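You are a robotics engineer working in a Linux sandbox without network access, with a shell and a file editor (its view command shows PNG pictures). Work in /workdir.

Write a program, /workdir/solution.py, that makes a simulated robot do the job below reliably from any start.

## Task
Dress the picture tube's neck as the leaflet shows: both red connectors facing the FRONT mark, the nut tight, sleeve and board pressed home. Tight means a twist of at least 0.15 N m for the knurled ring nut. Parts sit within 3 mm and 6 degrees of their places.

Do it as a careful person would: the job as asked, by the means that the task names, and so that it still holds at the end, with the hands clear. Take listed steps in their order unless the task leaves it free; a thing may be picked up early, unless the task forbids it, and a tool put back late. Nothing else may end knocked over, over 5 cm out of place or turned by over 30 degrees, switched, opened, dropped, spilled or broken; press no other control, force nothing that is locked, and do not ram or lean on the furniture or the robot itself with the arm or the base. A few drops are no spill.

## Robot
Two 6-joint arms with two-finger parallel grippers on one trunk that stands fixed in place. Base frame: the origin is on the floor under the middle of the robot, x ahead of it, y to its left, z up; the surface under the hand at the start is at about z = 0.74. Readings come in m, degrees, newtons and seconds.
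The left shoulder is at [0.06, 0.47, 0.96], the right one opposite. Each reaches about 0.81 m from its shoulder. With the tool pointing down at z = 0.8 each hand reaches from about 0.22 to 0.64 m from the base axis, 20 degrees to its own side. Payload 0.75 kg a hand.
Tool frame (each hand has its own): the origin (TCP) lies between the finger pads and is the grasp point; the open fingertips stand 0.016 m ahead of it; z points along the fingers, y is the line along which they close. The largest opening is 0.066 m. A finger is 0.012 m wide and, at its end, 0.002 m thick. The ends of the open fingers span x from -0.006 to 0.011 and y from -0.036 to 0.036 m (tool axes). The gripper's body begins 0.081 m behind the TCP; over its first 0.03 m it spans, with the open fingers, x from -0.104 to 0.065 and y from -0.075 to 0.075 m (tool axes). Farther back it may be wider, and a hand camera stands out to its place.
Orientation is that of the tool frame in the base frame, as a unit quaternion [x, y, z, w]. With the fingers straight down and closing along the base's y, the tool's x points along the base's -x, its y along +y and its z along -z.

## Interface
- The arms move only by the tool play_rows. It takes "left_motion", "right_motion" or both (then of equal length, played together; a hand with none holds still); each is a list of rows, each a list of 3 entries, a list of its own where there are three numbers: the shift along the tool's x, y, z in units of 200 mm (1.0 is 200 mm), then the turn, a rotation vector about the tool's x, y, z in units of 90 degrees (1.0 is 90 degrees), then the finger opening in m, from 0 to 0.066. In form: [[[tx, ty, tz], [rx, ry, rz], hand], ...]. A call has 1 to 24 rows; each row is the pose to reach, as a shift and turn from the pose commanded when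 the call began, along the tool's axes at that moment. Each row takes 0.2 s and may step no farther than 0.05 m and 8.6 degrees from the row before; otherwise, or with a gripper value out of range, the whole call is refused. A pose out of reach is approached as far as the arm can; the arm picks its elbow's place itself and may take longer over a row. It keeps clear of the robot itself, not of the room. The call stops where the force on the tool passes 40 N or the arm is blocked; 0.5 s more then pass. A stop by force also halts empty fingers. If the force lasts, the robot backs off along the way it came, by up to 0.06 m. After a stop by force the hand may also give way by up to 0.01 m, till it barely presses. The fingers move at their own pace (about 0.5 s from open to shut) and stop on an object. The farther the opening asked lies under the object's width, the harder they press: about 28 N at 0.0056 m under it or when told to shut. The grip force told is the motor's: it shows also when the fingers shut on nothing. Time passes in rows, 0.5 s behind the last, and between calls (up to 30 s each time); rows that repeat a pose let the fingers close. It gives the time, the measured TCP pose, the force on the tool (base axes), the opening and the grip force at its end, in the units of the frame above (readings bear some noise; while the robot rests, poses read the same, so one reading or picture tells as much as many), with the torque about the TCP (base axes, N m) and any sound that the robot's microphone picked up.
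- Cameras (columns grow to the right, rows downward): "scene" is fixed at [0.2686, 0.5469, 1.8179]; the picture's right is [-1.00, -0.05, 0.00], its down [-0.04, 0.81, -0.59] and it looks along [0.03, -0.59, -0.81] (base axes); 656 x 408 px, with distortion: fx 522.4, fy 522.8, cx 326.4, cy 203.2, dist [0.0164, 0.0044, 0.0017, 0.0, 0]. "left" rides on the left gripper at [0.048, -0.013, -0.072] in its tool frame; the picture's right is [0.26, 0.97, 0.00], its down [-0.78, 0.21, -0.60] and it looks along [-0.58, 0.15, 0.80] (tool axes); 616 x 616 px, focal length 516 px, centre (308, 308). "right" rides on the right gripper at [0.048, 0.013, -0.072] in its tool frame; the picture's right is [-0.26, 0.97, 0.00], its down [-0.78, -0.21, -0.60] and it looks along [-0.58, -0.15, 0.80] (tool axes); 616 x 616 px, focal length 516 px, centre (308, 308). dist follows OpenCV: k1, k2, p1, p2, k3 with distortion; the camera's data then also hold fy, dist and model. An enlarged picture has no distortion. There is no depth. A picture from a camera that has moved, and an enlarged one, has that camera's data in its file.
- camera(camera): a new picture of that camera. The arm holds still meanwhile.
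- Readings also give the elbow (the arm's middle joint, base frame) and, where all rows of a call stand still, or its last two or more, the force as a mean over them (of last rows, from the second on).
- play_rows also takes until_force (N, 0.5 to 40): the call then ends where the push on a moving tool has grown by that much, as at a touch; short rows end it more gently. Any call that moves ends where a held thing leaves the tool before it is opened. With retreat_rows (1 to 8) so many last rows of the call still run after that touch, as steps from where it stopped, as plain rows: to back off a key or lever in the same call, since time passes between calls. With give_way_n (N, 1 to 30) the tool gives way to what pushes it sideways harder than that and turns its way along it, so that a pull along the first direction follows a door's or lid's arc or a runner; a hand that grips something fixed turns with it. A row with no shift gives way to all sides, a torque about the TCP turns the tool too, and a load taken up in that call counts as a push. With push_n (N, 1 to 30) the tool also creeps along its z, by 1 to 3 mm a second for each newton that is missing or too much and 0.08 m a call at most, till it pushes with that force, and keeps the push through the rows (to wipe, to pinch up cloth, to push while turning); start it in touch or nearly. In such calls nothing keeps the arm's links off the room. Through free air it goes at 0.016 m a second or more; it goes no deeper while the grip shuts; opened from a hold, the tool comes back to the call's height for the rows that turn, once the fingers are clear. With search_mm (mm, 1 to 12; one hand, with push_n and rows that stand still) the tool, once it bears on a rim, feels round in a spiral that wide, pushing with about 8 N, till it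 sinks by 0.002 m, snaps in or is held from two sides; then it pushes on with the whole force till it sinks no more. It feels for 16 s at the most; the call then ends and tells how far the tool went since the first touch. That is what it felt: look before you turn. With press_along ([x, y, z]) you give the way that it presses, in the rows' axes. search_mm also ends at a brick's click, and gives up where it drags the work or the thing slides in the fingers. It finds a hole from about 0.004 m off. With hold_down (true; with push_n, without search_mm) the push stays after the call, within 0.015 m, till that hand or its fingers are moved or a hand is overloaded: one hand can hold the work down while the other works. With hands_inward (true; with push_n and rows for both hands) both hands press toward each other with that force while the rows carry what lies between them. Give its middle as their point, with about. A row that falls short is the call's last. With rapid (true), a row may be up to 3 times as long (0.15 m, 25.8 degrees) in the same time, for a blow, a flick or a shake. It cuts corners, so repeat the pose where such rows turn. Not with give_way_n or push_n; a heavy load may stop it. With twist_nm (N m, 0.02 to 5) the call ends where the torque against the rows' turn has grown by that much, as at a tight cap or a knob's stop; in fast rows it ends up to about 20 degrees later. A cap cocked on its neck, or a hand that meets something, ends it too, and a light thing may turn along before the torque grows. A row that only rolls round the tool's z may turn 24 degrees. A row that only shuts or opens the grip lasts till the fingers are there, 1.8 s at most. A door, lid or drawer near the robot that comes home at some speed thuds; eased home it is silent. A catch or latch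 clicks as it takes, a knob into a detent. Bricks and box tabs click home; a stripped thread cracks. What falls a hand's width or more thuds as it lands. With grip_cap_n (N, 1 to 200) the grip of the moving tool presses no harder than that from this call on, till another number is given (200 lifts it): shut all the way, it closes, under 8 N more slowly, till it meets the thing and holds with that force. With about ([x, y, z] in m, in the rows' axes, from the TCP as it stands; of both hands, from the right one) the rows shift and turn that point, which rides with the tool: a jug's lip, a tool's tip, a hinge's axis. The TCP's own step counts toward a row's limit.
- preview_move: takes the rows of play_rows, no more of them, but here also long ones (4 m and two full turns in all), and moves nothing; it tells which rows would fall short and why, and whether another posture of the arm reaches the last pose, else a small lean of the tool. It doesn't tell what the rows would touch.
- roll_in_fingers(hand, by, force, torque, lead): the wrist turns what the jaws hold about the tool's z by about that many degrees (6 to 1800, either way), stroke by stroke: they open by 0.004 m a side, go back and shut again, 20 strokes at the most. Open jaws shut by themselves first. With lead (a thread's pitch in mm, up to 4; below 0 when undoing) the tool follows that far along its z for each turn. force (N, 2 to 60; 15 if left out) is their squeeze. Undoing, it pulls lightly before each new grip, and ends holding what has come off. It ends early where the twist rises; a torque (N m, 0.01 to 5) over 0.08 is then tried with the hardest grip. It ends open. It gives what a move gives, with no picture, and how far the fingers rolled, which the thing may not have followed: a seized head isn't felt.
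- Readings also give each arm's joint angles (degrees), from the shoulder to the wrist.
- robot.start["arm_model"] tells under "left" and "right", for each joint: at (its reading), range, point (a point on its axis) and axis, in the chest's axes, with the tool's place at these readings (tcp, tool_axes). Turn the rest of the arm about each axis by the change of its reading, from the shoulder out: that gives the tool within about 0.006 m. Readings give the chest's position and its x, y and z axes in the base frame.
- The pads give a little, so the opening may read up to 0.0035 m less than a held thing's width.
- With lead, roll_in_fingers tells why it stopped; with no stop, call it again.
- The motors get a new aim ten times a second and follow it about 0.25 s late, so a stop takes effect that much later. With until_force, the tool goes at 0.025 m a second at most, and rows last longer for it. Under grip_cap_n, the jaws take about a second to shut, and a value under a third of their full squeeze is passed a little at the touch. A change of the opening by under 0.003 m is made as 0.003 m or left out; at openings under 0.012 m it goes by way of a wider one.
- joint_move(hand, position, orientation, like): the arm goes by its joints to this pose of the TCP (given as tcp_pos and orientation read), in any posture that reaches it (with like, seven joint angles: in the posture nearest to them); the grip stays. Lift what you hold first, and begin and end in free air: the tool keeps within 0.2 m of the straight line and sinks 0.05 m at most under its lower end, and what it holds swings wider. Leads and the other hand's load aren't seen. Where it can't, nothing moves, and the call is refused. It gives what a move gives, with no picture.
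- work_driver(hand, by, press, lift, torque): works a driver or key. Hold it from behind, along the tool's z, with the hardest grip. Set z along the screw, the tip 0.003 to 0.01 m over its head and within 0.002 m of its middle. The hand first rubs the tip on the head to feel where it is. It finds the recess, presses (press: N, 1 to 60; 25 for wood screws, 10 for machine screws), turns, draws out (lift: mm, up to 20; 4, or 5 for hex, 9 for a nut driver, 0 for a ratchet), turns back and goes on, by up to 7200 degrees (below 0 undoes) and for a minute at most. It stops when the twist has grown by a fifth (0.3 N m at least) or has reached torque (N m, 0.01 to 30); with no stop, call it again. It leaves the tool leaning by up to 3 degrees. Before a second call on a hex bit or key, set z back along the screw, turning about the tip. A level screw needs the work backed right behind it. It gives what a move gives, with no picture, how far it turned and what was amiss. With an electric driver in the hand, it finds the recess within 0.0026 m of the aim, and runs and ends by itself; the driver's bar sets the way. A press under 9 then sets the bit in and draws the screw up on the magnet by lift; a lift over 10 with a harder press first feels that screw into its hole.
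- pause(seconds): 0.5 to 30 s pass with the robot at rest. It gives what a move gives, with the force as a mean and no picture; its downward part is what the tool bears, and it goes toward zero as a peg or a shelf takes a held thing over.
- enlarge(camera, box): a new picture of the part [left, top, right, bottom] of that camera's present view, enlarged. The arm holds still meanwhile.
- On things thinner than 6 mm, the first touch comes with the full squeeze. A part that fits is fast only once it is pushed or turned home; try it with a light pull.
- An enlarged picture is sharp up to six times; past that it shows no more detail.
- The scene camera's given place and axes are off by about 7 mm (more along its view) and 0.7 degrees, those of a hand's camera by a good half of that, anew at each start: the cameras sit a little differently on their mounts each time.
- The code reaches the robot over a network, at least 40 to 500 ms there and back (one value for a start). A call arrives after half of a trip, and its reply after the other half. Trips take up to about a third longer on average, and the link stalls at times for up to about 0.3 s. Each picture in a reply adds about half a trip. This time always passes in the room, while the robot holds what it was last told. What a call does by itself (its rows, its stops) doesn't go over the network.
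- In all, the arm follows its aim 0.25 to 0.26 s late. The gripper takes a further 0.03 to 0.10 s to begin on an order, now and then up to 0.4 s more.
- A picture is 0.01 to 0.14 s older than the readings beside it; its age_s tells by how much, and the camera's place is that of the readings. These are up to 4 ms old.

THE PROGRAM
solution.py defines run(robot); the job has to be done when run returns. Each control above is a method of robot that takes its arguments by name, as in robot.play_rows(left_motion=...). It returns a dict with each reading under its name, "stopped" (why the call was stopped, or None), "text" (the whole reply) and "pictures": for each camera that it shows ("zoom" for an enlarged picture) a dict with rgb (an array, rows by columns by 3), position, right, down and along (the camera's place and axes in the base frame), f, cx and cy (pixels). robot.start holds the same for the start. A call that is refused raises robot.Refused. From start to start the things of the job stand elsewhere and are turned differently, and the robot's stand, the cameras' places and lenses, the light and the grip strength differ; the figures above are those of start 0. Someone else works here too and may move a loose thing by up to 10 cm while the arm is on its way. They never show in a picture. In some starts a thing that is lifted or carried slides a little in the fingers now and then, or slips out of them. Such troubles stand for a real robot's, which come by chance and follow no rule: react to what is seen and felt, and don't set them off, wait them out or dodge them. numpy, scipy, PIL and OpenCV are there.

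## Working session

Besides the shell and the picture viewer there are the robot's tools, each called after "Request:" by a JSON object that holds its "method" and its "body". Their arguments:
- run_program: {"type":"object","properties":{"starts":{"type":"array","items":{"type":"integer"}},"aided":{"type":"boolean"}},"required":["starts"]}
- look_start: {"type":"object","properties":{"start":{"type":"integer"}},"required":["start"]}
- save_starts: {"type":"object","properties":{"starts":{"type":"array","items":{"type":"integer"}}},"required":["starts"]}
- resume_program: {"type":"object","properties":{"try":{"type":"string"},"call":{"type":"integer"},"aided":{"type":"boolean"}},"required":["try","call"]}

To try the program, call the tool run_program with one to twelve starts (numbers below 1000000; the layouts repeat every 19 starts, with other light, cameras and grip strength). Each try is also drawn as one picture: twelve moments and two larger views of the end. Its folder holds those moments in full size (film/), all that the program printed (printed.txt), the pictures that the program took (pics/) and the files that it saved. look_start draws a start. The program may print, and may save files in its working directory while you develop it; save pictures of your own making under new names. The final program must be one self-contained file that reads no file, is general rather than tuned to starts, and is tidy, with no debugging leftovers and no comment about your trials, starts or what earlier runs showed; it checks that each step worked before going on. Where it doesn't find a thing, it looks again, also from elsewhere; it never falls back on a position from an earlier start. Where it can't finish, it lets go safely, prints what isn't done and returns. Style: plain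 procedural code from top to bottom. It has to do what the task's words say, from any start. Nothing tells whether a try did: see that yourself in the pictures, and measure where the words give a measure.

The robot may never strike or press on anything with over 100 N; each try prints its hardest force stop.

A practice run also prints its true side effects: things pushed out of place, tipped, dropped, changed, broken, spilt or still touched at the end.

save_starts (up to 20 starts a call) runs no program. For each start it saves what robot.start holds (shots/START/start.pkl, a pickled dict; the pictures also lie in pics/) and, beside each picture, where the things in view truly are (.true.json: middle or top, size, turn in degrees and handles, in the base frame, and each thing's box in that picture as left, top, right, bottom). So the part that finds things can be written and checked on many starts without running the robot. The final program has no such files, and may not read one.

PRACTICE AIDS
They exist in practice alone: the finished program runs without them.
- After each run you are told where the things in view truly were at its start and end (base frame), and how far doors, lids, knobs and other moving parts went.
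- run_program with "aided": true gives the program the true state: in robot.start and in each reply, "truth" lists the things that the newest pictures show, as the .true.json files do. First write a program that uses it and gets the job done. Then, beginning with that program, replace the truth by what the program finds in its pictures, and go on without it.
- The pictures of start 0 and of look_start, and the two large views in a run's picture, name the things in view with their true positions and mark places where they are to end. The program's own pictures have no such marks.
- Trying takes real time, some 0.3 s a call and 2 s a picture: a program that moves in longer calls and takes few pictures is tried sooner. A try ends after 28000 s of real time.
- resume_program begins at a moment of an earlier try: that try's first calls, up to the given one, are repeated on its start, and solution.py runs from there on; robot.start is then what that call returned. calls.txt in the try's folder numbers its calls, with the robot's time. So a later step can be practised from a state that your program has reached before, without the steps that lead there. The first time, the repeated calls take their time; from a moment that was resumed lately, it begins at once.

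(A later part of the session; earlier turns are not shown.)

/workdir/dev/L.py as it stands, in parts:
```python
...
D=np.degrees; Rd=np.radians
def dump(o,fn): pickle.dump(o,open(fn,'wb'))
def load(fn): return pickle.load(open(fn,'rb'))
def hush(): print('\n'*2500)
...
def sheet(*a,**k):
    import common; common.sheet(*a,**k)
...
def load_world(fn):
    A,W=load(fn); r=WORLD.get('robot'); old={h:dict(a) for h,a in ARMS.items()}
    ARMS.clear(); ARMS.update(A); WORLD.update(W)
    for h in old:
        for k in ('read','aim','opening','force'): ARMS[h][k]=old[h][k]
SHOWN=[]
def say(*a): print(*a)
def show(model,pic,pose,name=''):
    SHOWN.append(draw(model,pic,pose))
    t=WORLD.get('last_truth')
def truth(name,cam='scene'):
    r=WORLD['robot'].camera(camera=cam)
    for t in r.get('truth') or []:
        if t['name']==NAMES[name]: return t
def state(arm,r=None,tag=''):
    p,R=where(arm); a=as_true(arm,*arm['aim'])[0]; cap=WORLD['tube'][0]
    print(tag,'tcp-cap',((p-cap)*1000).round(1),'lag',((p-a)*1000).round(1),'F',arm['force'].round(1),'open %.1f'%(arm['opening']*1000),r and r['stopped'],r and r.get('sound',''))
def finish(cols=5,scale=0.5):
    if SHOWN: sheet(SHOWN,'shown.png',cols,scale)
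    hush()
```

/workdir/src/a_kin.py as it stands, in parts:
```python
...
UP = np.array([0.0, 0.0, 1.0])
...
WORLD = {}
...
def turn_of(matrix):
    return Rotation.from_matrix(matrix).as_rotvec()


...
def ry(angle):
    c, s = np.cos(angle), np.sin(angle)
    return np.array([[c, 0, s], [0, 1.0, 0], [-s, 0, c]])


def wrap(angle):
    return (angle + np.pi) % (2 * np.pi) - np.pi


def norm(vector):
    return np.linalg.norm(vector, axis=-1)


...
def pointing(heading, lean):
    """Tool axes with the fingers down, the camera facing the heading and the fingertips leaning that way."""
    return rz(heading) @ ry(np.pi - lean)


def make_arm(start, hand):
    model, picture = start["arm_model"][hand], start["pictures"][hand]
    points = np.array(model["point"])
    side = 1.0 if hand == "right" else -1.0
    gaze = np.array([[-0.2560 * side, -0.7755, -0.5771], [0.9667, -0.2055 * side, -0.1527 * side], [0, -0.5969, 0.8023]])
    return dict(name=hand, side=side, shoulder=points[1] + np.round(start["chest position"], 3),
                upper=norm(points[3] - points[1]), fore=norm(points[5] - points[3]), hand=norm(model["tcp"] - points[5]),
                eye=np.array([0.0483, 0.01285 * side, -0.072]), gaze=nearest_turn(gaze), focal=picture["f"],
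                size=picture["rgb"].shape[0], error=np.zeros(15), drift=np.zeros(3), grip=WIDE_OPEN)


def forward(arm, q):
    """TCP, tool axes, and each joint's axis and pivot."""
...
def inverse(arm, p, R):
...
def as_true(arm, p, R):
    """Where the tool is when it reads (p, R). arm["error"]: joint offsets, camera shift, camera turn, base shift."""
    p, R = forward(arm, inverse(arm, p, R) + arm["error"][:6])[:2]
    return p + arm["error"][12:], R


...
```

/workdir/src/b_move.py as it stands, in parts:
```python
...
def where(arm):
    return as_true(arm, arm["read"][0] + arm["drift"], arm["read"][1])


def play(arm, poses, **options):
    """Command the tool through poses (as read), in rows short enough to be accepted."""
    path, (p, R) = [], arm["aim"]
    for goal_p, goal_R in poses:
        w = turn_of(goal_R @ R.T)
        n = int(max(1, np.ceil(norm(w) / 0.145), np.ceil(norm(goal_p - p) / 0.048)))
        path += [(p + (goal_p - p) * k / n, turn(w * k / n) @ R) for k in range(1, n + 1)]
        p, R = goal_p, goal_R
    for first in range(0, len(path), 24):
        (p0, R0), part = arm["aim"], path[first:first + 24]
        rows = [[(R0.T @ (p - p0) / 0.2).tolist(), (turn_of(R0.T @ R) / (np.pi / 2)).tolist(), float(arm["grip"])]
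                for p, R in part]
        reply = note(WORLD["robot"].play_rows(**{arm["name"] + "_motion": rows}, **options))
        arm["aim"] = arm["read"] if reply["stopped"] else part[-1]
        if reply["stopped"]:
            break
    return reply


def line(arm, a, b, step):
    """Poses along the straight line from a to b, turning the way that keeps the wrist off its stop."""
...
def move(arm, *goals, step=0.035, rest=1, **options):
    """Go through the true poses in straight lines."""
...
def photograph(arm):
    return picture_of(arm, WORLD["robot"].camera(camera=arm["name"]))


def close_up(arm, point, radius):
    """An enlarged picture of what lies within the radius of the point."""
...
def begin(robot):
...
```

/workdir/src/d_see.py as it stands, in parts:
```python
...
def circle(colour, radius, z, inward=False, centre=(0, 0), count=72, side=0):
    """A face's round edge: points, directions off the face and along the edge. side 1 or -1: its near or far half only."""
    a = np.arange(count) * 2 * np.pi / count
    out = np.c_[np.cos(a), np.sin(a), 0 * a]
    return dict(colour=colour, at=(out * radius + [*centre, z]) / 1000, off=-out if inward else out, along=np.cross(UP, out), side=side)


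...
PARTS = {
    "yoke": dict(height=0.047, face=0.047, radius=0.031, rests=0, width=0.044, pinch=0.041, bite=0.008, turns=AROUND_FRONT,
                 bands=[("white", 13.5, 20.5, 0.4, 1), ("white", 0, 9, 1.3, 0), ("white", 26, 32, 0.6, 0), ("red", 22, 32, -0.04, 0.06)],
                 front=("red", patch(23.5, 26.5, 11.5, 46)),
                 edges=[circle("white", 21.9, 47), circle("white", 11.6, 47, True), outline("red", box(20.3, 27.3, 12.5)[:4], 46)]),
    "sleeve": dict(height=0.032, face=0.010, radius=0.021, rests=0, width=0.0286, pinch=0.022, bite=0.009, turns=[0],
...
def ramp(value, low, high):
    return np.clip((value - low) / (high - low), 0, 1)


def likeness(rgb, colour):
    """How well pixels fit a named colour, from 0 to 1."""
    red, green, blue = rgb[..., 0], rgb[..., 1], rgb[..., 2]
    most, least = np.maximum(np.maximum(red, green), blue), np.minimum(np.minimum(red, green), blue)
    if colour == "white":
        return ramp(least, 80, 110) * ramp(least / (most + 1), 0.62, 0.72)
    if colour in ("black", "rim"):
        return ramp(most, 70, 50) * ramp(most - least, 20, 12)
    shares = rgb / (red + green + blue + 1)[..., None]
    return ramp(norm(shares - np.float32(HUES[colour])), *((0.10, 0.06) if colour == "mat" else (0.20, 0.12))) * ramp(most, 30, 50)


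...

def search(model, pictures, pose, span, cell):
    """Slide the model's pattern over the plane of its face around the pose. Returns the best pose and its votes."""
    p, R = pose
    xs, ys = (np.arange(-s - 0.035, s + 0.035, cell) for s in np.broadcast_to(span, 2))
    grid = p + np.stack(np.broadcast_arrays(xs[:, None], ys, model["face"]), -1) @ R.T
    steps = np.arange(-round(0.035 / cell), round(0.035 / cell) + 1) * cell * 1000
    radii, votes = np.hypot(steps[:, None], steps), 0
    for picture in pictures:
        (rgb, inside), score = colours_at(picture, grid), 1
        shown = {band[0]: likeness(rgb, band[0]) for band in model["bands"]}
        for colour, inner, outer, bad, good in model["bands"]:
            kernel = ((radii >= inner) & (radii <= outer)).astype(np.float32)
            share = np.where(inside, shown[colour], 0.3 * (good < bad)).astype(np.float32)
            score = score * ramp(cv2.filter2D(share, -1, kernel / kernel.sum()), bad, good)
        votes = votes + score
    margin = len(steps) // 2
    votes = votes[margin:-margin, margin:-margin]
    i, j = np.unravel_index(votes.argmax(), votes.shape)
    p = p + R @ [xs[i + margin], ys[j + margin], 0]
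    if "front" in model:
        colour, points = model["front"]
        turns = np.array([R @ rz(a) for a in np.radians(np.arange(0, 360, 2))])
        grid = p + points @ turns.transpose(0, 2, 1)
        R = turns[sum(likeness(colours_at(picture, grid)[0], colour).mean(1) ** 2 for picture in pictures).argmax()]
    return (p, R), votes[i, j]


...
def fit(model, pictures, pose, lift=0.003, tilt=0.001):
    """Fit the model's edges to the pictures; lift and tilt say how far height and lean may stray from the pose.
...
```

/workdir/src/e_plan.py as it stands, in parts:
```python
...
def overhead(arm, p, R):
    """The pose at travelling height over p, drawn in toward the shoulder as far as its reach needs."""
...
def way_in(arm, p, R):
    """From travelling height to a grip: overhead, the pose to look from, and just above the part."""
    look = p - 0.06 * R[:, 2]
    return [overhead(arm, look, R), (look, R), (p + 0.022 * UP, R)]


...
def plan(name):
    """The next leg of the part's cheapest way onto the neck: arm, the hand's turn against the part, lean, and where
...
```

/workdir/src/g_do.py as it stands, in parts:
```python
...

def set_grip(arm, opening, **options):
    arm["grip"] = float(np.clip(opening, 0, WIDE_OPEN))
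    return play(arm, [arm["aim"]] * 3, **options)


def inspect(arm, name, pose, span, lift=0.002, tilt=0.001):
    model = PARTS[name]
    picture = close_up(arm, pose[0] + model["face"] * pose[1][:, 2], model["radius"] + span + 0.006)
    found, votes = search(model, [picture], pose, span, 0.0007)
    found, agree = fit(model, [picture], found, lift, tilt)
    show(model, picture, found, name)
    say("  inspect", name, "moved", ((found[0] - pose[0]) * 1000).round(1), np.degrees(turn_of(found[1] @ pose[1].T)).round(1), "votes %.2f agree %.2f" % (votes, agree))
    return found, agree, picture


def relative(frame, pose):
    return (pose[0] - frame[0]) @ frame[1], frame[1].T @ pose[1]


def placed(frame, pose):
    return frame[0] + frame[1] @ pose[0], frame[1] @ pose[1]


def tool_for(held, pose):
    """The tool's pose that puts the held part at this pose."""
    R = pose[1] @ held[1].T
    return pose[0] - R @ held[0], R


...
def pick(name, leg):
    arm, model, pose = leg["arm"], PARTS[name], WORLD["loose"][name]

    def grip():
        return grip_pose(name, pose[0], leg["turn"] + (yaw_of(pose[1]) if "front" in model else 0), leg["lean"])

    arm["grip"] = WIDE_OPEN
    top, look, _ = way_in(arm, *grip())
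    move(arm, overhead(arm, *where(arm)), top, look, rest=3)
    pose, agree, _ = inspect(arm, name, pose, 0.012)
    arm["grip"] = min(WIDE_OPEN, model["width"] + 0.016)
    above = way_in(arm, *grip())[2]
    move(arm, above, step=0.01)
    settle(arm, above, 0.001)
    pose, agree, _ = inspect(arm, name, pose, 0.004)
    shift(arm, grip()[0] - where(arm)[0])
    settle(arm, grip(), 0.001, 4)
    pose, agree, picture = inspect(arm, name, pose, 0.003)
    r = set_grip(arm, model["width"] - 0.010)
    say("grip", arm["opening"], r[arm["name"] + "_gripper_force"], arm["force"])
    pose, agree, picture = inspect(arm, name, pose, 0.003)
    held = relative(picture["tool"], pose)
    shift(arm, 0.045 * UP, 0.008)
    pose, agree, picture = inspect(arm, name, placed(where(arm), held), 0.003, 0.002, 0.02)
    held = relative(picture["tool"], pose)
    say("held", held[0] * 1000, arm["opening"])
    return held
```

View /workdir/pics/a.png

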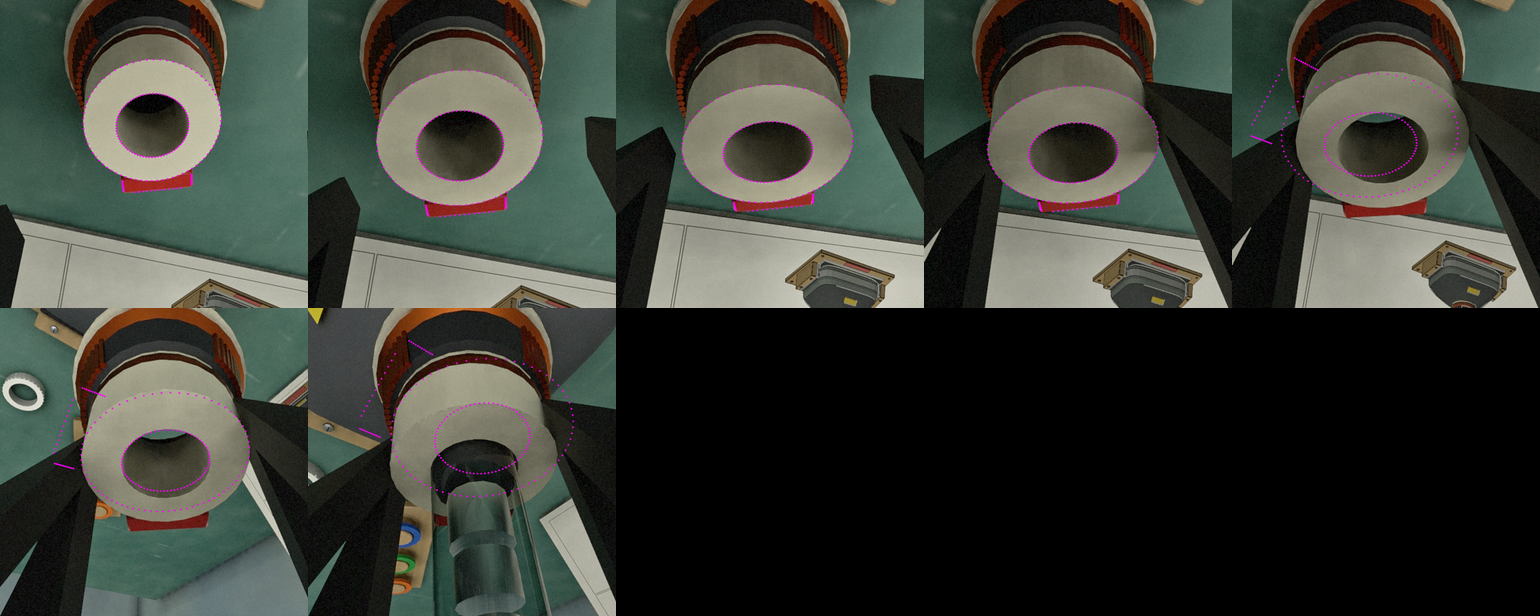

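```bash
cd /workdir/dev; cat mot0.py | head -80; cat u5.py | head -40
```

```text
from core0 import *
import pickle
np.set_printoptions(precision=2,suppress=True,linewidth=170)
S={}; LOG=[]; G={}
def note(r,tag=''):
    for k,v in r.items():
        if k!='pictures': S[k]=v
    LOG.append((tag,{k:v for k,v in r.items() if k!='pictures'},{c:{a:b for a,b in p.items() if a!='rgb'} for c,p in r.get('pictures',{}).items()}))
    for h,arm in ARMS.items():
        if h+'_tcp_pos' in r:
            arm['read']=(np.array(r[h+'_tcp_pos']),Rotation.from_quat(r[h+'_orientation']).as_matrix())
    return r
def save(): pickle.dump(LOG,open('log.pkl','wb'))
def begin(robot,kba=None):
    G['robot']=robot
    st=robot.start if 'arm_model' in robot.start else pickle.load(open('/workdir/shots/0/start.pkl','rb'))
    for h in('left','right'):
        ARMS[h]=make_arm(st,h); ARMS[h]['grip']=0.066
        if kba: ARMS[h]['error']=pickle.load(open(kba,'rb'))[0][h]['error']
    note(robot.start,'start')
    for h in ARMS: ARMS[h]['aim']=ARMS[h]['read']
def shifted(arm,p,R,sign): return forward(arm,inverse(arm,p,R)+sign*arm['error'][:6])[:2]
def where(h): return shifted(ARMS[h],*ARMS[h]['read'],1)
def ori(heading,tilt=0): return rz(np.radians(heading))@ry(np.radians(180-tilt))
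def within_reach(arm,p,R,limit=0.597):
    for _ in range(60):
        w=p-arm['hand']*R[:,2]-arm['shoulder']
        if np.linalg.norm(w)<=limit: break
        a=np.cross(R[:,2],w); R=turn(a/np.linalg.norm(a)*0.02)@R
    return R
def play(h,poses,grips=None,**kw):
    arm=ARMS[h]
    for k in range(0,len(poses),24):
        p0,R0=arm['aim']; part=poses[k:k+24]
        rows=[[(R0.T@(p-p0)/0.2).tolist(),(turn_of(R0.T@R)/(np.pi/2)).tolist(),float(arm['grip'] if grips is None else grips[k+i])] for i,(p,R) in enumerate(part)]
        r=note(G['robot'].play_rows(**{h+'_motion':rows},**kw),'play')
        arm['aim']=part[-1]
        if r['stopped'] or 'push_n' in kw or 'give_way_n' in kw:
            arm['aim']=arm['read']
        if r['stopped']: print('  stopped:',r['stopped']); break
    return r
def line(arm,a,b,step):
    qa,qb=inverse(arm,a[0],within_reach(arm,*a)),inverse(arm,b[0],within_reach(arm,*b))
    yaw=(qb[0]-qa[0])-(qb[5]-qa[5])
    w=turn_of(rz(-yaw)@b[1]@a[1].T)
    n=int(max(1,np.ceil(np.linalg.norm(b[0]-a[0])/step),np.ceil((abs(yaw)+np.linalg.norm(w))/0.11)))
    return [(a[0]+(b[0]-a[0])*k/n,rz(yaw*k/n)@turn(w*k/n)@a[1]) for k in range(1,n+1)]
def move(h,p,R=None,step=0.03,hold=1,fine=False,**kw):
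    arm=ARMS[h]; p=np.array(p,float)
    a=where(h) if fine else shifted(arm,*arm['aim'],1)
    if R is None: R=a[1]
    P=[shifted(arm,x,within_reach(arm,x,Q),-1) for x,Q in line(arm,a,(p,R),step)]
    if fine:
        dp=arm['aim'][0]-arm['read'][0]; dR=arm['aim'][1]@arm['read'][1].T
        P=[(x+dp,dR@Q) for x,Q in P]
    out=[]; last=arm['aim']
    for x,Q in P:
        w=turn_of(Q@last[1].T); n=int(max(1,np.ceil(np.linalg.norm(w)/0.14),np.ceil(np.linalg.norm(x-last[0])/0.048)))
        out+=[(last[0]+(x-last[0])*k/n,turn(w*k/n)@last[1]) for k in range(1,n+1)]; last=(x,Q)
    return play(h,out+[out[-1]]*hold,**kw)
def settle(h,p,R,tol=0.0005,hop=0.012,tries=5):
    arm=ARMS[h]; p=np.array(p,float)
    goal=shifted(arm,p,R,-1); aim=(goal[0]-[0,0,0.003],goal[1])
    for k in range(tries):
        q=inverse(arm,aim[0]+[0,0,hop],aim[1])+np.radians([0.6,0,0,0.9,0,0.8])
        a=forward(arm,q)[:2]
        play(h,[a,a,(aim[0]+[0,0,hop/2],aim[1]),aim,aim])
        e=goal[0]-arm['read'][0]; w=turn_of(goal[1]@arm['read'][1].T)
        print('  settle',e*1000,np.degrees(w))
        if np.hypot(*e[:2])<tol and abs(e[2])<0.0015 and np.linalg.norm(w)<0.008: break
        aim=(aim[0]+e,turn(w)@aim[1])
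def grip(h,width,**kw):
    arm=ARMS[h]; arm['grip']=width
    r=play(h,[arm['aim']]*3,**kw)
    print('  grip',width,r[h+'_opening'],r[h+'_gripper_force'])
    return r
def truepic(h,p):
    C,R,_=camera_pose(ARMS[h],picture_joints(ARMS[h],p)); return C,R
def shot(h): return note(G['robot'].camera(camera=h),'pic')['pictures'][h]
def zoom(h,X,r):
from L import *
import glob, common
A=load('../runs/005_start14/kba.pkl')[0]; st=load('../shots/14/start.pkl')
for h in HANDS: ARMS[h]=make_arm(st,h); ARMS[h]['error']=A[h]['error']
fs=sorted(glob.glob('../runs/008_start14/pics/*zoom.png'))
import json; T=json.load(open('../shots/14/pics/000_scene.true.json'))['things']
ims=[]
for n,h,a,b in (('nut','right',0,3),('green ring','right',3,6),('yoke','right',6,9),('sleeve','left',9,12),('board','left',12,16)):
    P=[picture_of(ARMS[h],{'pictures':{'zoom':common.load_pic(f[:-4])}}) for f in fs[a:b]]
    m=PARTS[n]; t=[t for t in T if t['name']==NAMES[n]][0]
    p0=np.array([*t['centre'][:2],0.74+m['rests']])
    pose,v=search(m,P,(p0,np.eye(3)),0.03,0.001); pose,q=fit(m,P,pose)
    print(n,'votes %.1f'%v,pose[0],'%.1f'%yaw(pose[1]),'q %.2f'%q,t['centre'],t['yaw']-90)
    for r in resid(m,P,pose): print('    ',r)
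    for p in P:
        t0=time.time(); s,v=search(m,[p],(p0,np.eye(3)),0.03,0.001); s,q=fit(m,[p],s,0.005,0.2)
        print('  single v %.2f q %.2f'%(v,q),((s[0]-pose[0])*1000).round(2),D(turn_of(s[1]@pose[1].T)).round(2),'%.1fs'%(time.time()-t0))
        ims.append(draw(m,p,pose))
sheet(ims,'../pics/a.png',4,0.58)
```

```bash
cd /workdir; cat > solution.py <<'E'
import sys; sys.path.insert(0,'/workdir/dev')
from L import *
def run(robot):
    begin(robot); arm=ARMS['right']; out=[]
    for p,h,l in (((0.53,-0.083,0.85),30,14),((0.40,-0.30,0.83),0,0),((0.40,-0.10,1.02),50,10),((0.28,-0.35,0.83),-20,0)):
        g=(np.array(p),pointing(Rd(h),Rd(l))); move(arm,overhead(arm,*where(arm)),overhead(arm,*g),g)
        q0=inverse(arm,*arm['aim']); rec=[]
        for s in np.r_[np.arange(0,1.3,0.4),np.arange(1.2,-1.21,-0.12),np.arange(-1.2,1.21,0.12)]:
            c=q0+Rd(s)*np.array([1,1,1,2,2,2]); a=forward(arm,c)[:2]
            r=play(arm,[a,a]); pic=photograph(arm) if len(out)==0 else None
            rec.append(np.r_[c-q0,inverse(arm,*arm['read'])-q0,(pic['joints']-q0) if pic else np.zeros(6)])
        out.append((q0,np.array(rec)))
    dump(out,'h.pkl'); hush()
E
cat > dev/u12.py <<'E'
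from L import *
import glob
out=load(sorted(glob.glob('../runs/*/h.pkl'))[-1]); ims=[]
for q0,rec in out:
    print(D(q0).round(0)); rec=D(rec)
    for j in range(6):
        im=np.full((280,280,3),255,np.uint8); k=(2 if j>2 else 1)
        f=lambda x,y:(int(140+x/k*100),int(140-y/k*100))
        cv2.line(im,f(-1.4*k,-1.4*k),f(1.4*k,1.4*k),(200,200,200))
        for o,col in ((6,(0,0,255)),(12,(255,0,0))):
            if not rec[:,o+j].any(): continue
            P=[f(a,b) for a,b in zip(rec[:,j],rec[:,o+j])]
            for a,b in zip(P,P[1:]): cv2.line(im,a,b,col,1,cv2.LINE_AA); cv2.circle(im,b,2,col,-1)
        ims.append(im)
    lag=rec[:,6:12]-rec[:,:6]; print(' down',lag[20:25].mean(0).round(2),lag[20:25].std(0).round(2),' up',lag[-5:].mean(0).round(2),lag[-5:].std(0).round(2))
sheet(ims,'../pics/a.png',6)
E
```

```text
(no output)
```

Request:
{"method": "run_program", "body": {"starts": [21]}}

```text
start 21: the program crashed; ended at 0 s after 0 calls; force stops 0; side effects: none; picture: runs/018_start21/film.png
truly, at the start (base frame, m): deflection yoke middle [0.529, -0.083, 0.763], turned 114.0 degrees; purity ring middle [0.542, -0.504, 0.76], turned -51.0 degrees; four-pole ring middle [0.487, -0.381, 0.76], turned -86.0 degrees; six-pole ring middle [0.514, -0.443, 0.76], turned -61.0 degrees; magnet sleeve middle [0.441, 0.066, 0.756], turned -76.0 degrees; knurled ring nut middle [0.383, -0.359, 0.745], turned -124.0 degrees; neck board middle [0.355, 0.025, 0.754], turned -116.0 degrees
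truly, at the end (base frame, m): deflection yoke middle [0.529, -0.083, 0.763], turned 114.0 degrees; purity ring middle [0.542, -0.504, 0.76], turned -51.0 degrees; four-pole ring middle [0.487, -0.381, 0.76], turned -86.0 degrees; six-pole ring middle [0.514, -0.443, 0.76], turned -61.0 degrees; magnet sleeve middle [0.441, 0.066, 0.756], turned -76.0 degrees; knurled ring nut middle [0.383, -0.359, 0.745], turned -124.0 degrees; neck board middle [0.355, 0.025, 0.754], turned -116.0 degrees
Traceback (most recent call last):
  File "solution.py", line 6, in run
    g=(np.array(p),pointing(Rd(h),Rd(l))); move(arm,overhead(arm,*where(arm)),overhead(arm,*g),g)
                                                    ~~~~~~~~^^^^^^^^^^^^^^^^^
  File "/workdir/src/e_plan.py", line 60, in overhead
    top = np.r_[p[:2], max(p[2], WORLD["table"] + TRAVEL)]
                                 ~~~~~^^^^^^^^^
KeyError: 'table'
```

```bash
cd /workdir/dev; python u12.py
```

```text
Traceback (most recent call last):
  File "/workdir/dev/u12.py", line 3, in <module>
    out=load(sorted(glob.glob('../runs/*/h.pkl'))[-1]); ims=[]
             ~~~~~~~~~~~~~~~~~~~~~~~~~~~~~~~~~~~~^^^^
IndexError: list index out of range
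```

View /workdir/pics/a.png

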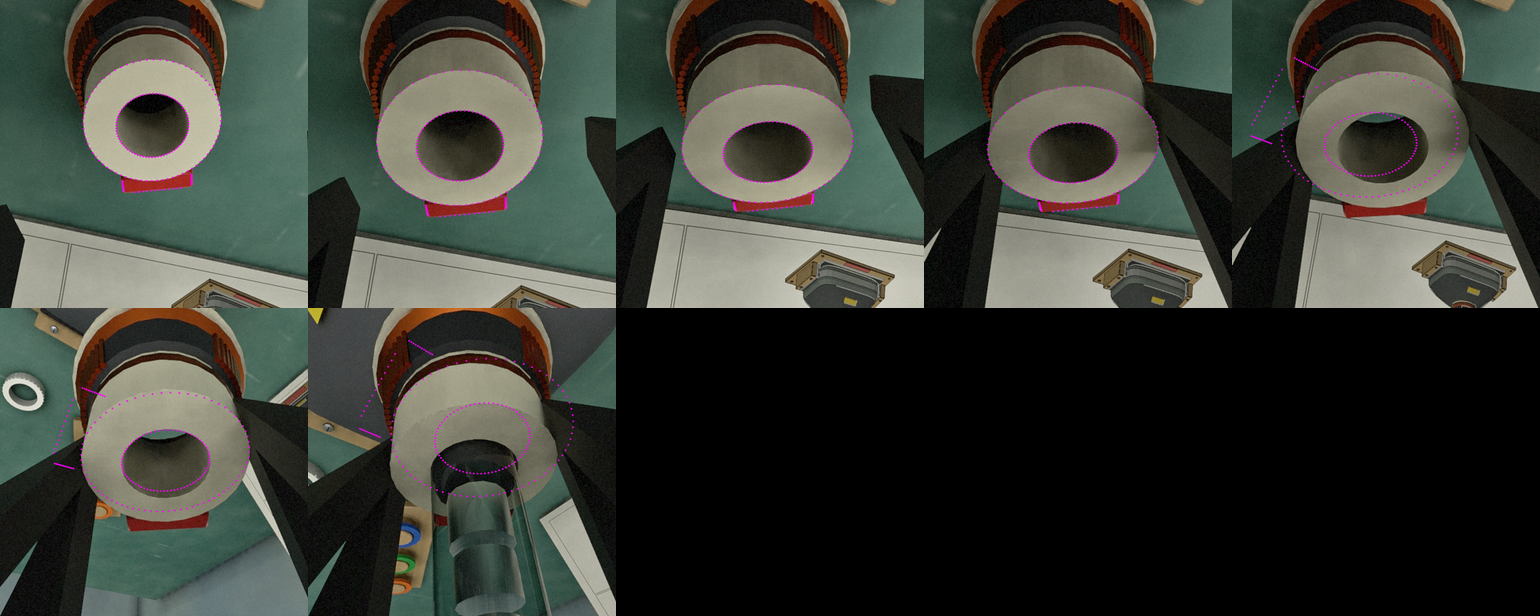

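```bash
cd /workdir; sed -i "s/begin(robot); arm/begin(robot); WORLD['table']=0.74; arm/" solution.py
```

```text
(no output)
```

Request:
{"method": "run_program", "body": {"starts": [21], "aided": true}}

```text
start 21: the program ran to its end; ended at 234 s after 234 calls; force stops 0; side effects: none; picture: runs/019_start21/film.png
truly, at the start (base frame, m): deflection yoke middle [0.529, -0.083, 0.763], turned 114.0 degrees; purity ring middle [0.542, -0.504, 0.76], turned -51.0 degrees; four-pole ring middle [0.487, -0.381, 0.76], turned -86.0 degrees; six-pole ring middle [0.514, -0.443, 0.76], turned -61.0 degrees; magnet sleeve middle [0.441, 0.066, 0.756], turned -76.0 degrees; knurled ring nut middle [0.383, -0.359, 0.745], turned -124.0 degrees; neck board middle [0.355, 0.025, 0.754], turned -116.0 degrees
truly, at the end (base frame, m): deflection yoke middle [0.529, -0.083, 0.763], turned 114.0 degrees; purity ring middle [0.542, -0.504, 0.76], turned -51.0 degrees; four-pole ring middle [0.487, -0.381, 0.76], turned -86.0 degrees; six-pole ring middle [0.514, -0.443, 0.76], turned -61.0 degrees; magnet sleeve middle [0.441, 0.066, 0.756], turned -76.0 degrees; knurled ring nut middle [0.383, -0.359, 0.745], turned -124.0 degrees; neck board middle [0.355, 0.025, 0.754], turned -116.0 degrees; peg board middle [0.517, -0.441, 0.752], turned -66.0 degrees
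```

```bash
cd /workdir/dev; python u12.py
```

```text
[40. 61. 41. -3. 64. 11.]
 down [ 0.1   1.92 -0.62  0.51  0.63 -0.1 ] [0.07 0.11 0.09 0.12 0.22 0.21]  up [-0.1   0.19 -0.8   0.07  0.36 -0.18] [0.04 0.06 0.09 0.15 0.18 0.14]
[ 27.  30. 101.  -0.  49.  27.]
 down [ 0.19  0.92  0.16  0.63  0.51 -0.3 ] [0.04 0.05 0.04 0.18 0.14 0.25]  up [-0.06 -0.51 -0.33  0.37 -0.03 -0.41] [0.06 0.04 0.09 0.15 0.12 0.09]
[47. 33. 56.  0. 80. -3.]
 down [0.05 1.29 0.16 0.27 0.43 0.15] [0.05 0.08 0.15 0.12 0.13 0.14]  up [-0.11 -0.23 -0.29  0.02 -0.13 -0.14] [0.06 0.05 0.06 0.09 0.11 0.16]
[ 29.  11. 129.  -0.  40.  49.]
 down [ 0.16  0.68  0.2   0.79  0.23 -0.22] [0.05 0.07 0.05 0.16 0.08 0.04]  up [ 0.01 -0.45 -0.33  0.46 -0.22 -0.51] [0.07 0.07 0.03 0.11 0.15 0.18]
```

View /workdir/pics/a.png

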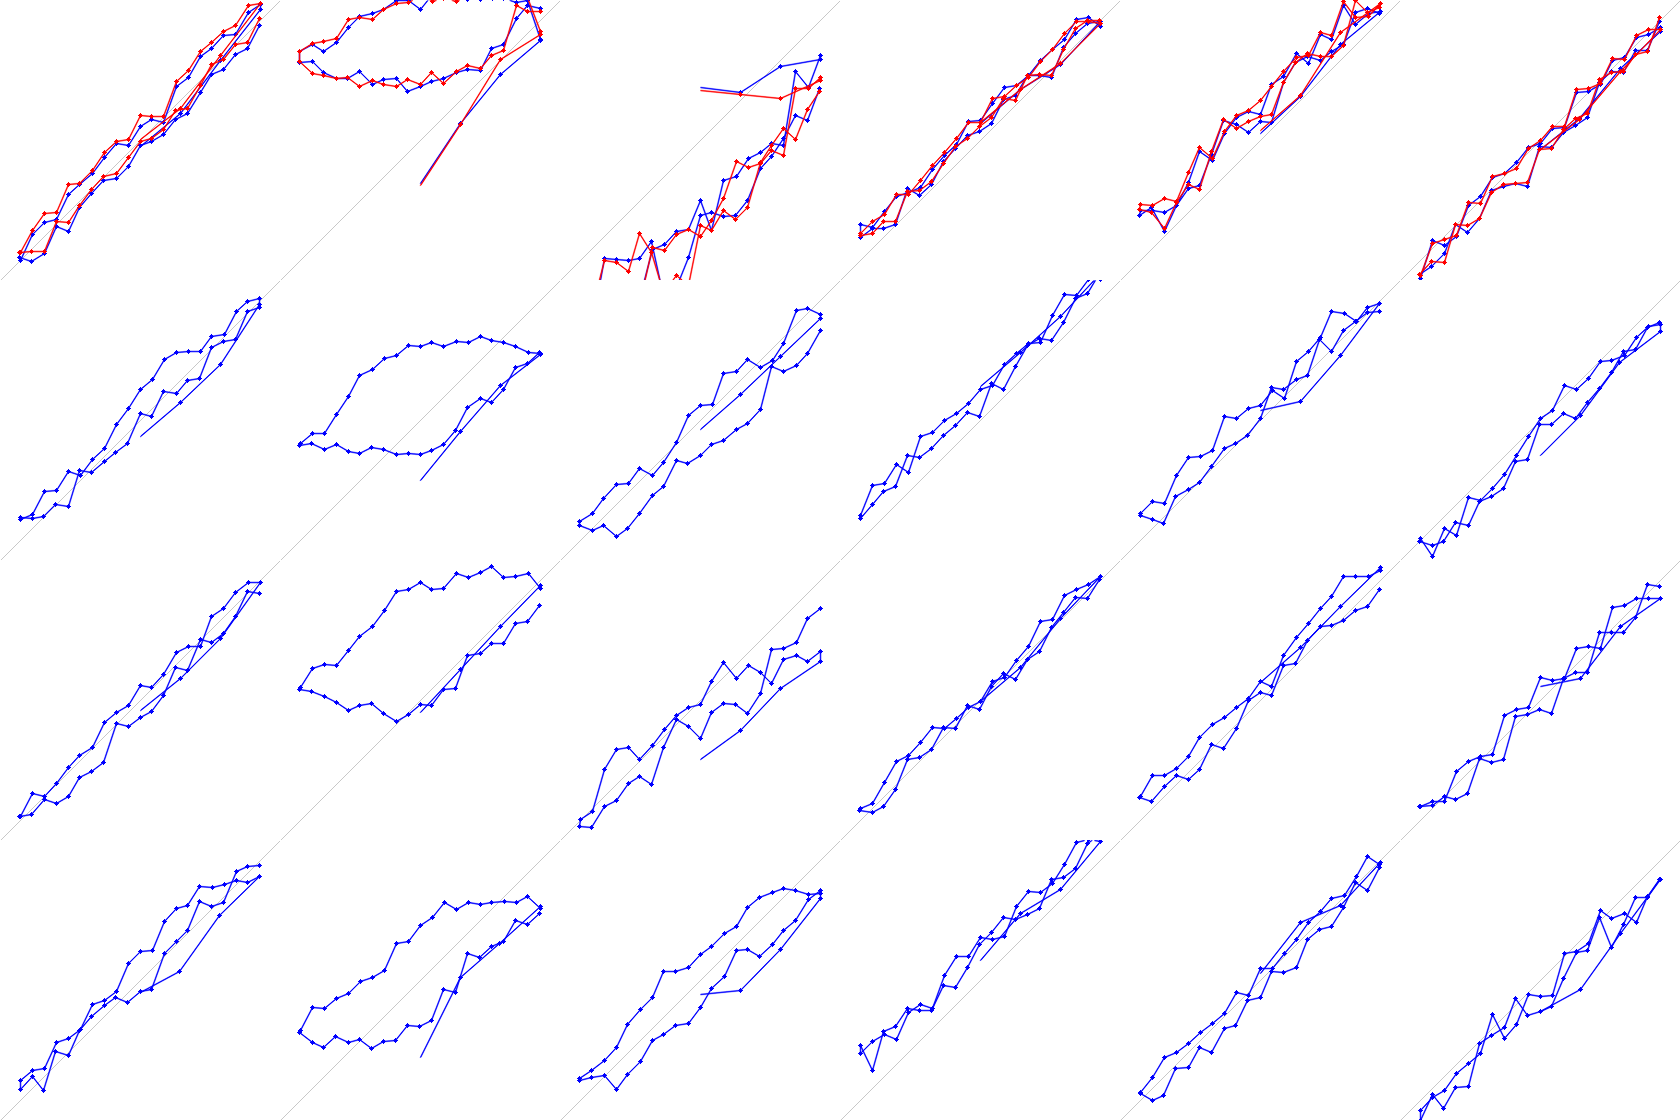

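```bash
cd /workdir; python - <<'E'
s=open('src/b_move.py').read()
s=s.replace('''        arm["aim"] = arm["read"] if reply["stopped"] else part[-1]
''','''        joints = [inverse(arm, *pose) for pose in [arm["aim"]] + part]
        for change in wrap(np.diff(joints, axis=0)):
            arm["slack"] = np.clip(arm["slack"] + change, -play_of(arm), play_of(arm))
        arm["aim"] = arm["read"] if reply["stopped"] else part[-1]
''')
s=s.replace('''def play(arm, poses''','''def play_of(arm):
    """How far each joint's aim must lead before friction lets it follow. The shoulder's grows with its load."""
    p, R = arm["read"]
    return np.radians([0.08, 0.24 + norm((p - arm["hand"] * R[:, 2] - arm["shoulder"])[:2]), 0.17, 0.1, 0.15, 0.05])


def play(arm, poses''')
open('src/b_move.py','w').write(s)
s=open('src/a_kin.py').read()
s=s.replace('drift=np.zeros(3), grip','drift=np.zeros(3), slack=np.zeros(6), grip')
open('src/a_kin.py','w').write(s)
s=open('dev/L.py').read()
s=s.replace("('read','aim','opening','force')","('read','aim','opening','force','slack')")
open('dev/L.py','w').write(s)
s=open('src/d_see.py').read()
s=s.replace('return ramp(least, 80, 110) * ramp(least / (most + 1), 0.62, 0.72)','return ramp(least, 55, 80) * ramp(least / (most + 1), 0.62, 0.72) * ramp(red / (green + 1), 0.75, 0.85)')
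s=s.replace('def search(model, pictures, pose, span, cell):','def search(model, pictures, pose, span, cell, spin=True):').replace('''    if "front" in model:
        colour, points''','''    if spin and "front" in model:
        colour, points''')
open('src/d_see.py','w').write(s)
s=open('src/g_do.py').read()
i=s.index('def shift'); j=s.index('def set_grip')
s=s[:i]+'''def glide(arm, goal, step=0.005, **options):
    """Go from where the tool truly is to the goal, taking up each joint's slack as it turns round."""
    here, aim, slack, poses = where(arm), inverse(arm, *arm["aim"]), arm["slack"], []
    joints = [inverse(arm, p - arm["error"][12:], R) for p, R in [here] + line(arm, here, goal, step)]
    for change in wrap(np.diff(joints, axis=0)):
        taken = np.clip(slack + 6 * change, -play_of(arm), play_of(arm))
        aim, slack = aim + change + taken - slack, taken
        poses.append(forward(arm, aim)[:2])
    return play(arm, poses + poses[-1:], **options)


def shift(arm, vector, step=0.005, **options):
    p, R = where(arm)
    return glide(arm, (p + vector, R), step, **options)


def settle(arm, goal, within=0.0006, tries=10):
    """Glide again and again until the tool stands at the goal."""
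    for _ in range(tries):
        glide(arm, goal)
        p, R = where(arm)
        miss, w = goal[0] - p, turn_of(goal[1] @ R.T)
        say("   settle", (miss * 1000).round(1), np.degrees(w).round(1))
        if norm(miss[:2]) < within and abs(miss[2]) < 2 * within and norm(w) < 0.015:
            break


'''+s[j:]
i=s.index('def inspect'); j=s.index('def relative')
s=s[:i]+'''def inspect(arm, name, pose, span):
    """Find a part that stands upright near the pose."""
    model = PARTS[name]
    picture = close_up(arm, pose[0] + model["face"] * UP, model["radius"] + span + 0.006)
    found, votes = search(model, [picture], pose, span, 0.0007)
    found, agree = fit(model, [picture], found, 0.002)
    show(model, picture, found, name)
    say("  inspect", name, "moved", ((found[0] - pose[0]) * 1000).round(1), np.degrees(turn_of(found[1] @ pose[1].T)).round(1), "votes %.2f agree %.2f" % (votes, agree))
    return found, agree, picture


def inspect_held(arm, name, held):
    """The part's pose in the tool frame. It may have slid or swung between the pads."""
    model = PARTS[name]
    picture = close_up(arm, placed(where(arm), held)[0] + model["face"] * UP, model["radius"] + 0.012)
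    best = fit(model, [picture], placed(picture["tool"], held), 0.004, 0.1)
    for swing in np.radians([0, 8, -8, 16, -16]):
        if best[1] < 0.55:
            guess = placed(picture["tool"], placed(((0, 0, 0.008) - ry(swing)[:, 2] * 0.008, ry(swing)), held))
            guess = search(model, [picture], guess, 0.01, 0.0007, spin=False)[0]
            best = max(best, fit(model, [picture], guess, 0.004, 0.1), key=lambda found: found[1])
    found = relative(picture["tool"], best[0])
    show(model, picture, best[0], name)
    say("  held", name, (found[0] * 1000).round(1), "moved", ((found[0] - held[0]) * 1000).round(1), np.degrees(turn_of(found[1] @ held[1].T)).round(1), "agree %.2f" % best[1])
    return found, best[1]


'''+s[j:]
i=s.index('    above = way_in(arm, *grip())[2]')
s=s[:i]+'''    settle(arm, way_in(arm, *grip())[2], 0.0015, 3)
    pose, agree, _ = inspect(arm, name, pose, 0.004)
    settle(arm, grip(), 0.001, 4)
    held = relative(where(arm), pose)
    r = set_grip(arm, model["width"] - 0.010)
    say("grip", arm["opening"], r[arm["name"] + "_gripper_force"], arm["force"])
    held, agree = inspect_held(arm, name, held)
    state(arm)
    for k in range(4):
        shift(arm, 0.004 * UP); state(arm)
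    held, agree = inspect_held(arm, name, held)
    shift(arm, 0.03 * UP, 0.008)
    held, agree = inspect_held(arm, name, held)
    return held
'''
open('src/g_do.py','w').write(s)
E
cat > solution.py <<'E'
import sys; sys.path.insert(0,'/workdir/dev')
from L import *
def run(robot):
    begin(robot); load_world('/workdir/dev/w21.pkl')
    name='yoke'
    leg=plan(name); arm=leg['arm']
    held=pick(name,leg)
    print(truth(name))
    cap,axes=WORLD['tube']
    g=tool_for(held,(cap+0.006*UP,axes))
    move(arm,overhead(arm,*where(arm)),overhead(arm,*g),(g[0]+0.02*UP,g[1]))
    held,_=inspect_held(arm,name,held)
    g=tool_for(held,(cap+0.006*UP,axes))
    settle(arm,g)
    print(truth(name))
    for k in range(18):
        r=shift(arm,-0.012*UP); state(arm,r,'bottom %s'%((placed(where(arm),held)[0]-cap)*1000).round(1))
        if (where(arm)[0]-as_true(arm,*arm['aim'])[0])[2]>0.010 or r['stopped']: break
    inspect_held(arm,name,held)
    print(truth(name))
    r=set_grip(arm,0.06); state(arm,r)
    shift(arm,0.14*UP,0.01)
    print(truth(name))
    finish()
E
```

```text
(no output)
```

Request:
{"method": "run_program", "body": {"starts": [21], "aided": true}}

```text
start 21: the program ran to its end; ended at 57 s after 40 calls; force stops 0; side effects: none; picture: runs/020_start21/film.png
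truly, at the start (base frame, m): deflection yoke middle [0.529, -0.083, 0.763], turned 114.0 degrees; purity ring middle [0.542, -0.504, 0.76], turned -51.0 degrees; four-pole ring middle [0.487, -0.381, 0.76], turned -86.0 degrees; six-pole ring middle [0.514, -0.443, 0.76], turned -61.0 degrees; magnet sleeve middle [0.441, 0.066, 0.756], turned -76.0 degrees; knurled ring nut middle [0.383, -0.359, 0.745], turned -124.0 degrees; neck board middle [0.355, 0.025, 0.754], turned -116.0 degrees
truly, at the end (base frame, m): deflection yoke middle [0.409, -0.16, 0.856], turned -90.0 degrees; purity ring middle [0.542, -0.504, 0.76], turned -51.0 degrees; four-pole ring middle [0.487, -0.381, 0.76], turned -86.0 degrees; six-pole ring middle [0.514, -0.443, 0.76], turned -61.0 degrees; magnet sleeve middle [0.441, 0.066, 0.756], turned -76.0 degrees; knurled ring nut middle [0.383, -0.359, 0.745], turned -124.0 degrees; neck board middle [0.355, 0.025, 0.754], turned -116.0 degrees; leaflet middle [0.723, -0.093, 0.873], turned -91.0 degrees; peg board middle [0.517, -0.441, 0.752], turned -66.0 degrees
```

```bash
cd /workdir; cat > last.sh <<'E'
r=$(ls -d runs/* | tail -1); grep -v '^$' $r/printed.txt | sed "s/np.float64//g; s/'size': [^]]*],//; s/'name': //"; cp $r/shown.png pics/a.png 2>/dev/null
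E
sh last.sh
```

```text
  inspect yoke moved [ 1.4  0.9 -0.2] [-0.   0.   0.2] votes 0.98 agree 0.96
   settle [ 1.8 -2.1  3.4] [-0.1 -0.4  0.2]
   settle [-1.  -0.9  1.5] [0.1 0.2 0.2]
  inspect yoke moved [ 0.1 -0.2 -0.1] [-0.   0.   0.1] votes 0.98 agree 0.94
   settle [-0.7 -0.1 -3. ] [-0.2  0.2  0.1]
   settle [-0.7 -0.1 -0.1] [-0.1  0.2 -0.2]
grip 0.0425 28.4 [ 2.1 -0.3  5.1]
  held yoke [11.6  0.3 47.3] moved [ 0.8 -0.  -0.5] [-0.1  0.6 -0.2] agree 0.87
 tcp-cap [ 120.3   75.7 -157.5] lag [0.3 2.  2.1] F [ 2.1 -0.3  5.1] open 42.5 None None
 tcp-cap [ 119.5   73.7 -157.5] lag [ -3.3  -2.6 -18.5] F [ 2.6  2.3 -3.7] open 42.5 None None
 tcp-cap [ 119.1   71.9 -157. ] lag [ -3.4  -4.4 -22. ] F [ 4.3  2.9 -4.7] open 42.5 None None
 tcp-cap [ 118.5   70.9 -154.9] lag [ -3.9  -5.4 -23.9] F [ 1.8  0.6 -5.9] open 42.5 None None
 tcp-cap [ 118.1   72.1 -149. ] lag [ -4.2  -4.1 -22. ] F [ 3.9  3.1 -4.4] open 42.5 None None
  held yoke [ 8.6 -0.2 48.1] moved [-3.  -0.5  0.8] [ 1.  -4.5  1.2] agree 0.88
  held yoke [ 8.8 -0.1 47.9] moved [ 0.2  0.1 -0.2] [-0.   0.   0.5] agree 0.82
{'deflection yoke', 'centre': [0.526, -0.087, 0.8],  'yaw': 112.0, 'tilt': 3, 'foot_top_z': [0.775, 0.826]}
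  held yoke [ 8.2 -0.2 48.1] moved [-0.6 -0.1  0.2] [ 0.1 -0.6  0.1] agree 0.63
   settle [0.5 1.  0.8] [ 0.1  0.2 -0.2]
   settle [ 1.2  0.6 -0.4] [-0.  -0.  -0.3]
   settle [0.3 0.4 0.2] [ 0.1 -0.1  0.1]
{'deflection yoke', 'centre': [0.407, -0.16, 0.976],  'yaw': -90.0, 'tilt': 0, 'foot_top_z': [0.952, 0.999]}
bottom [ 0.9  0.7 -5.2] tcp-cap [ 0.7  0.9 43.6] lag [-0.2  2.2  2.5] F [-1.8  0.  -1.2] open 42.5 None 
bottom [  0.9   0.6 -16. ] tcp-cap [ 0.7  0.8 32.8] lag [-0.1  2.2  3.7] F [0.1 0.6 0.5] open 42.5 None 
bottom [  1.2   1.  -26.9] tcp-cap [ 1.   1.1 21.9] lag [0.3 2.6 4.7] F [0.3 0.  0.1] open 42.5 None 
bottom [  1.1   0.4 -39.6] tcp-cap [0.9 0.6 9.2] lag [0.4 2.2 4. ] F [-0.1  0.   0.8] open 42.5 None 
bottom [  0.7   0.2 -51.3] tcp-cap [ 0.5  0.4 -2.5] lag [0.1 2.1 4.3] F [1.1 0.7 0.2] open 42.5 None 
bottom [  1.    0.1 -63.3] tcp-cap [  0.7   0.3 -14.5] lag [0.5 2.1 4.2] F [0.1 0.  1.8] open 42.5 None 
bottom [  1.    0.3 -76. ] tcp-cap [  0.8   0.5 -27.2] lag [0.8 2.2 3.5] F [-1.   0.2  0.5] open 42.5 None 
bottom [  1.1   0.1 -87.2] tcp-cap [  0.8   0.4 -38.4] lag [1.1 2.  4.2] F [0.  0.1 0.9] open 42.5 None 
bottom [  0.8   0.1 -99.5] tcp-cap [  0.5   0.4 -50.7] lag [0.9 2.  3.9] F [0.2 0.4 1.2] open 42.5 None 
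bottom [   0.8    0.  -111.2] tcp-cap [  0.5   0.3 -62.4] lag [1.  2.  4.1] F [0.6 0.  0. ] open 42.5 None 
bottom [   1.8    0.4 -113.6] tcp-cap [  1.2   0.4 -64.8] lag [ 1.8  2.1 13.7] F [-0.9 -1.3 17.8] open 42.5 None 
  held yoke [ 7.5 -0.  48.1] moved [-0.7  0.1 -0. ] [-0.3 -1.  -0.1] agree 0.15
{'deflection yoke', 'centre': [0.409, -0.16, 0.856],  'yaw': -90.0, 'tilt': 0, 'foot_top_z': [0.833, 0.88]}
 tcp-cap [ -0.8   0.6 -73.5] lag [-0.2  2.4  5. ] F [ 0.2 -0.5  1.7] open 59.7 None 
{'deflection yoke', 'centre': [0.409, -0.16, 0.856],  'yaw': -90.0, 'tilt': 0, 'foot_top_z': [0.833, 0.88]}
```

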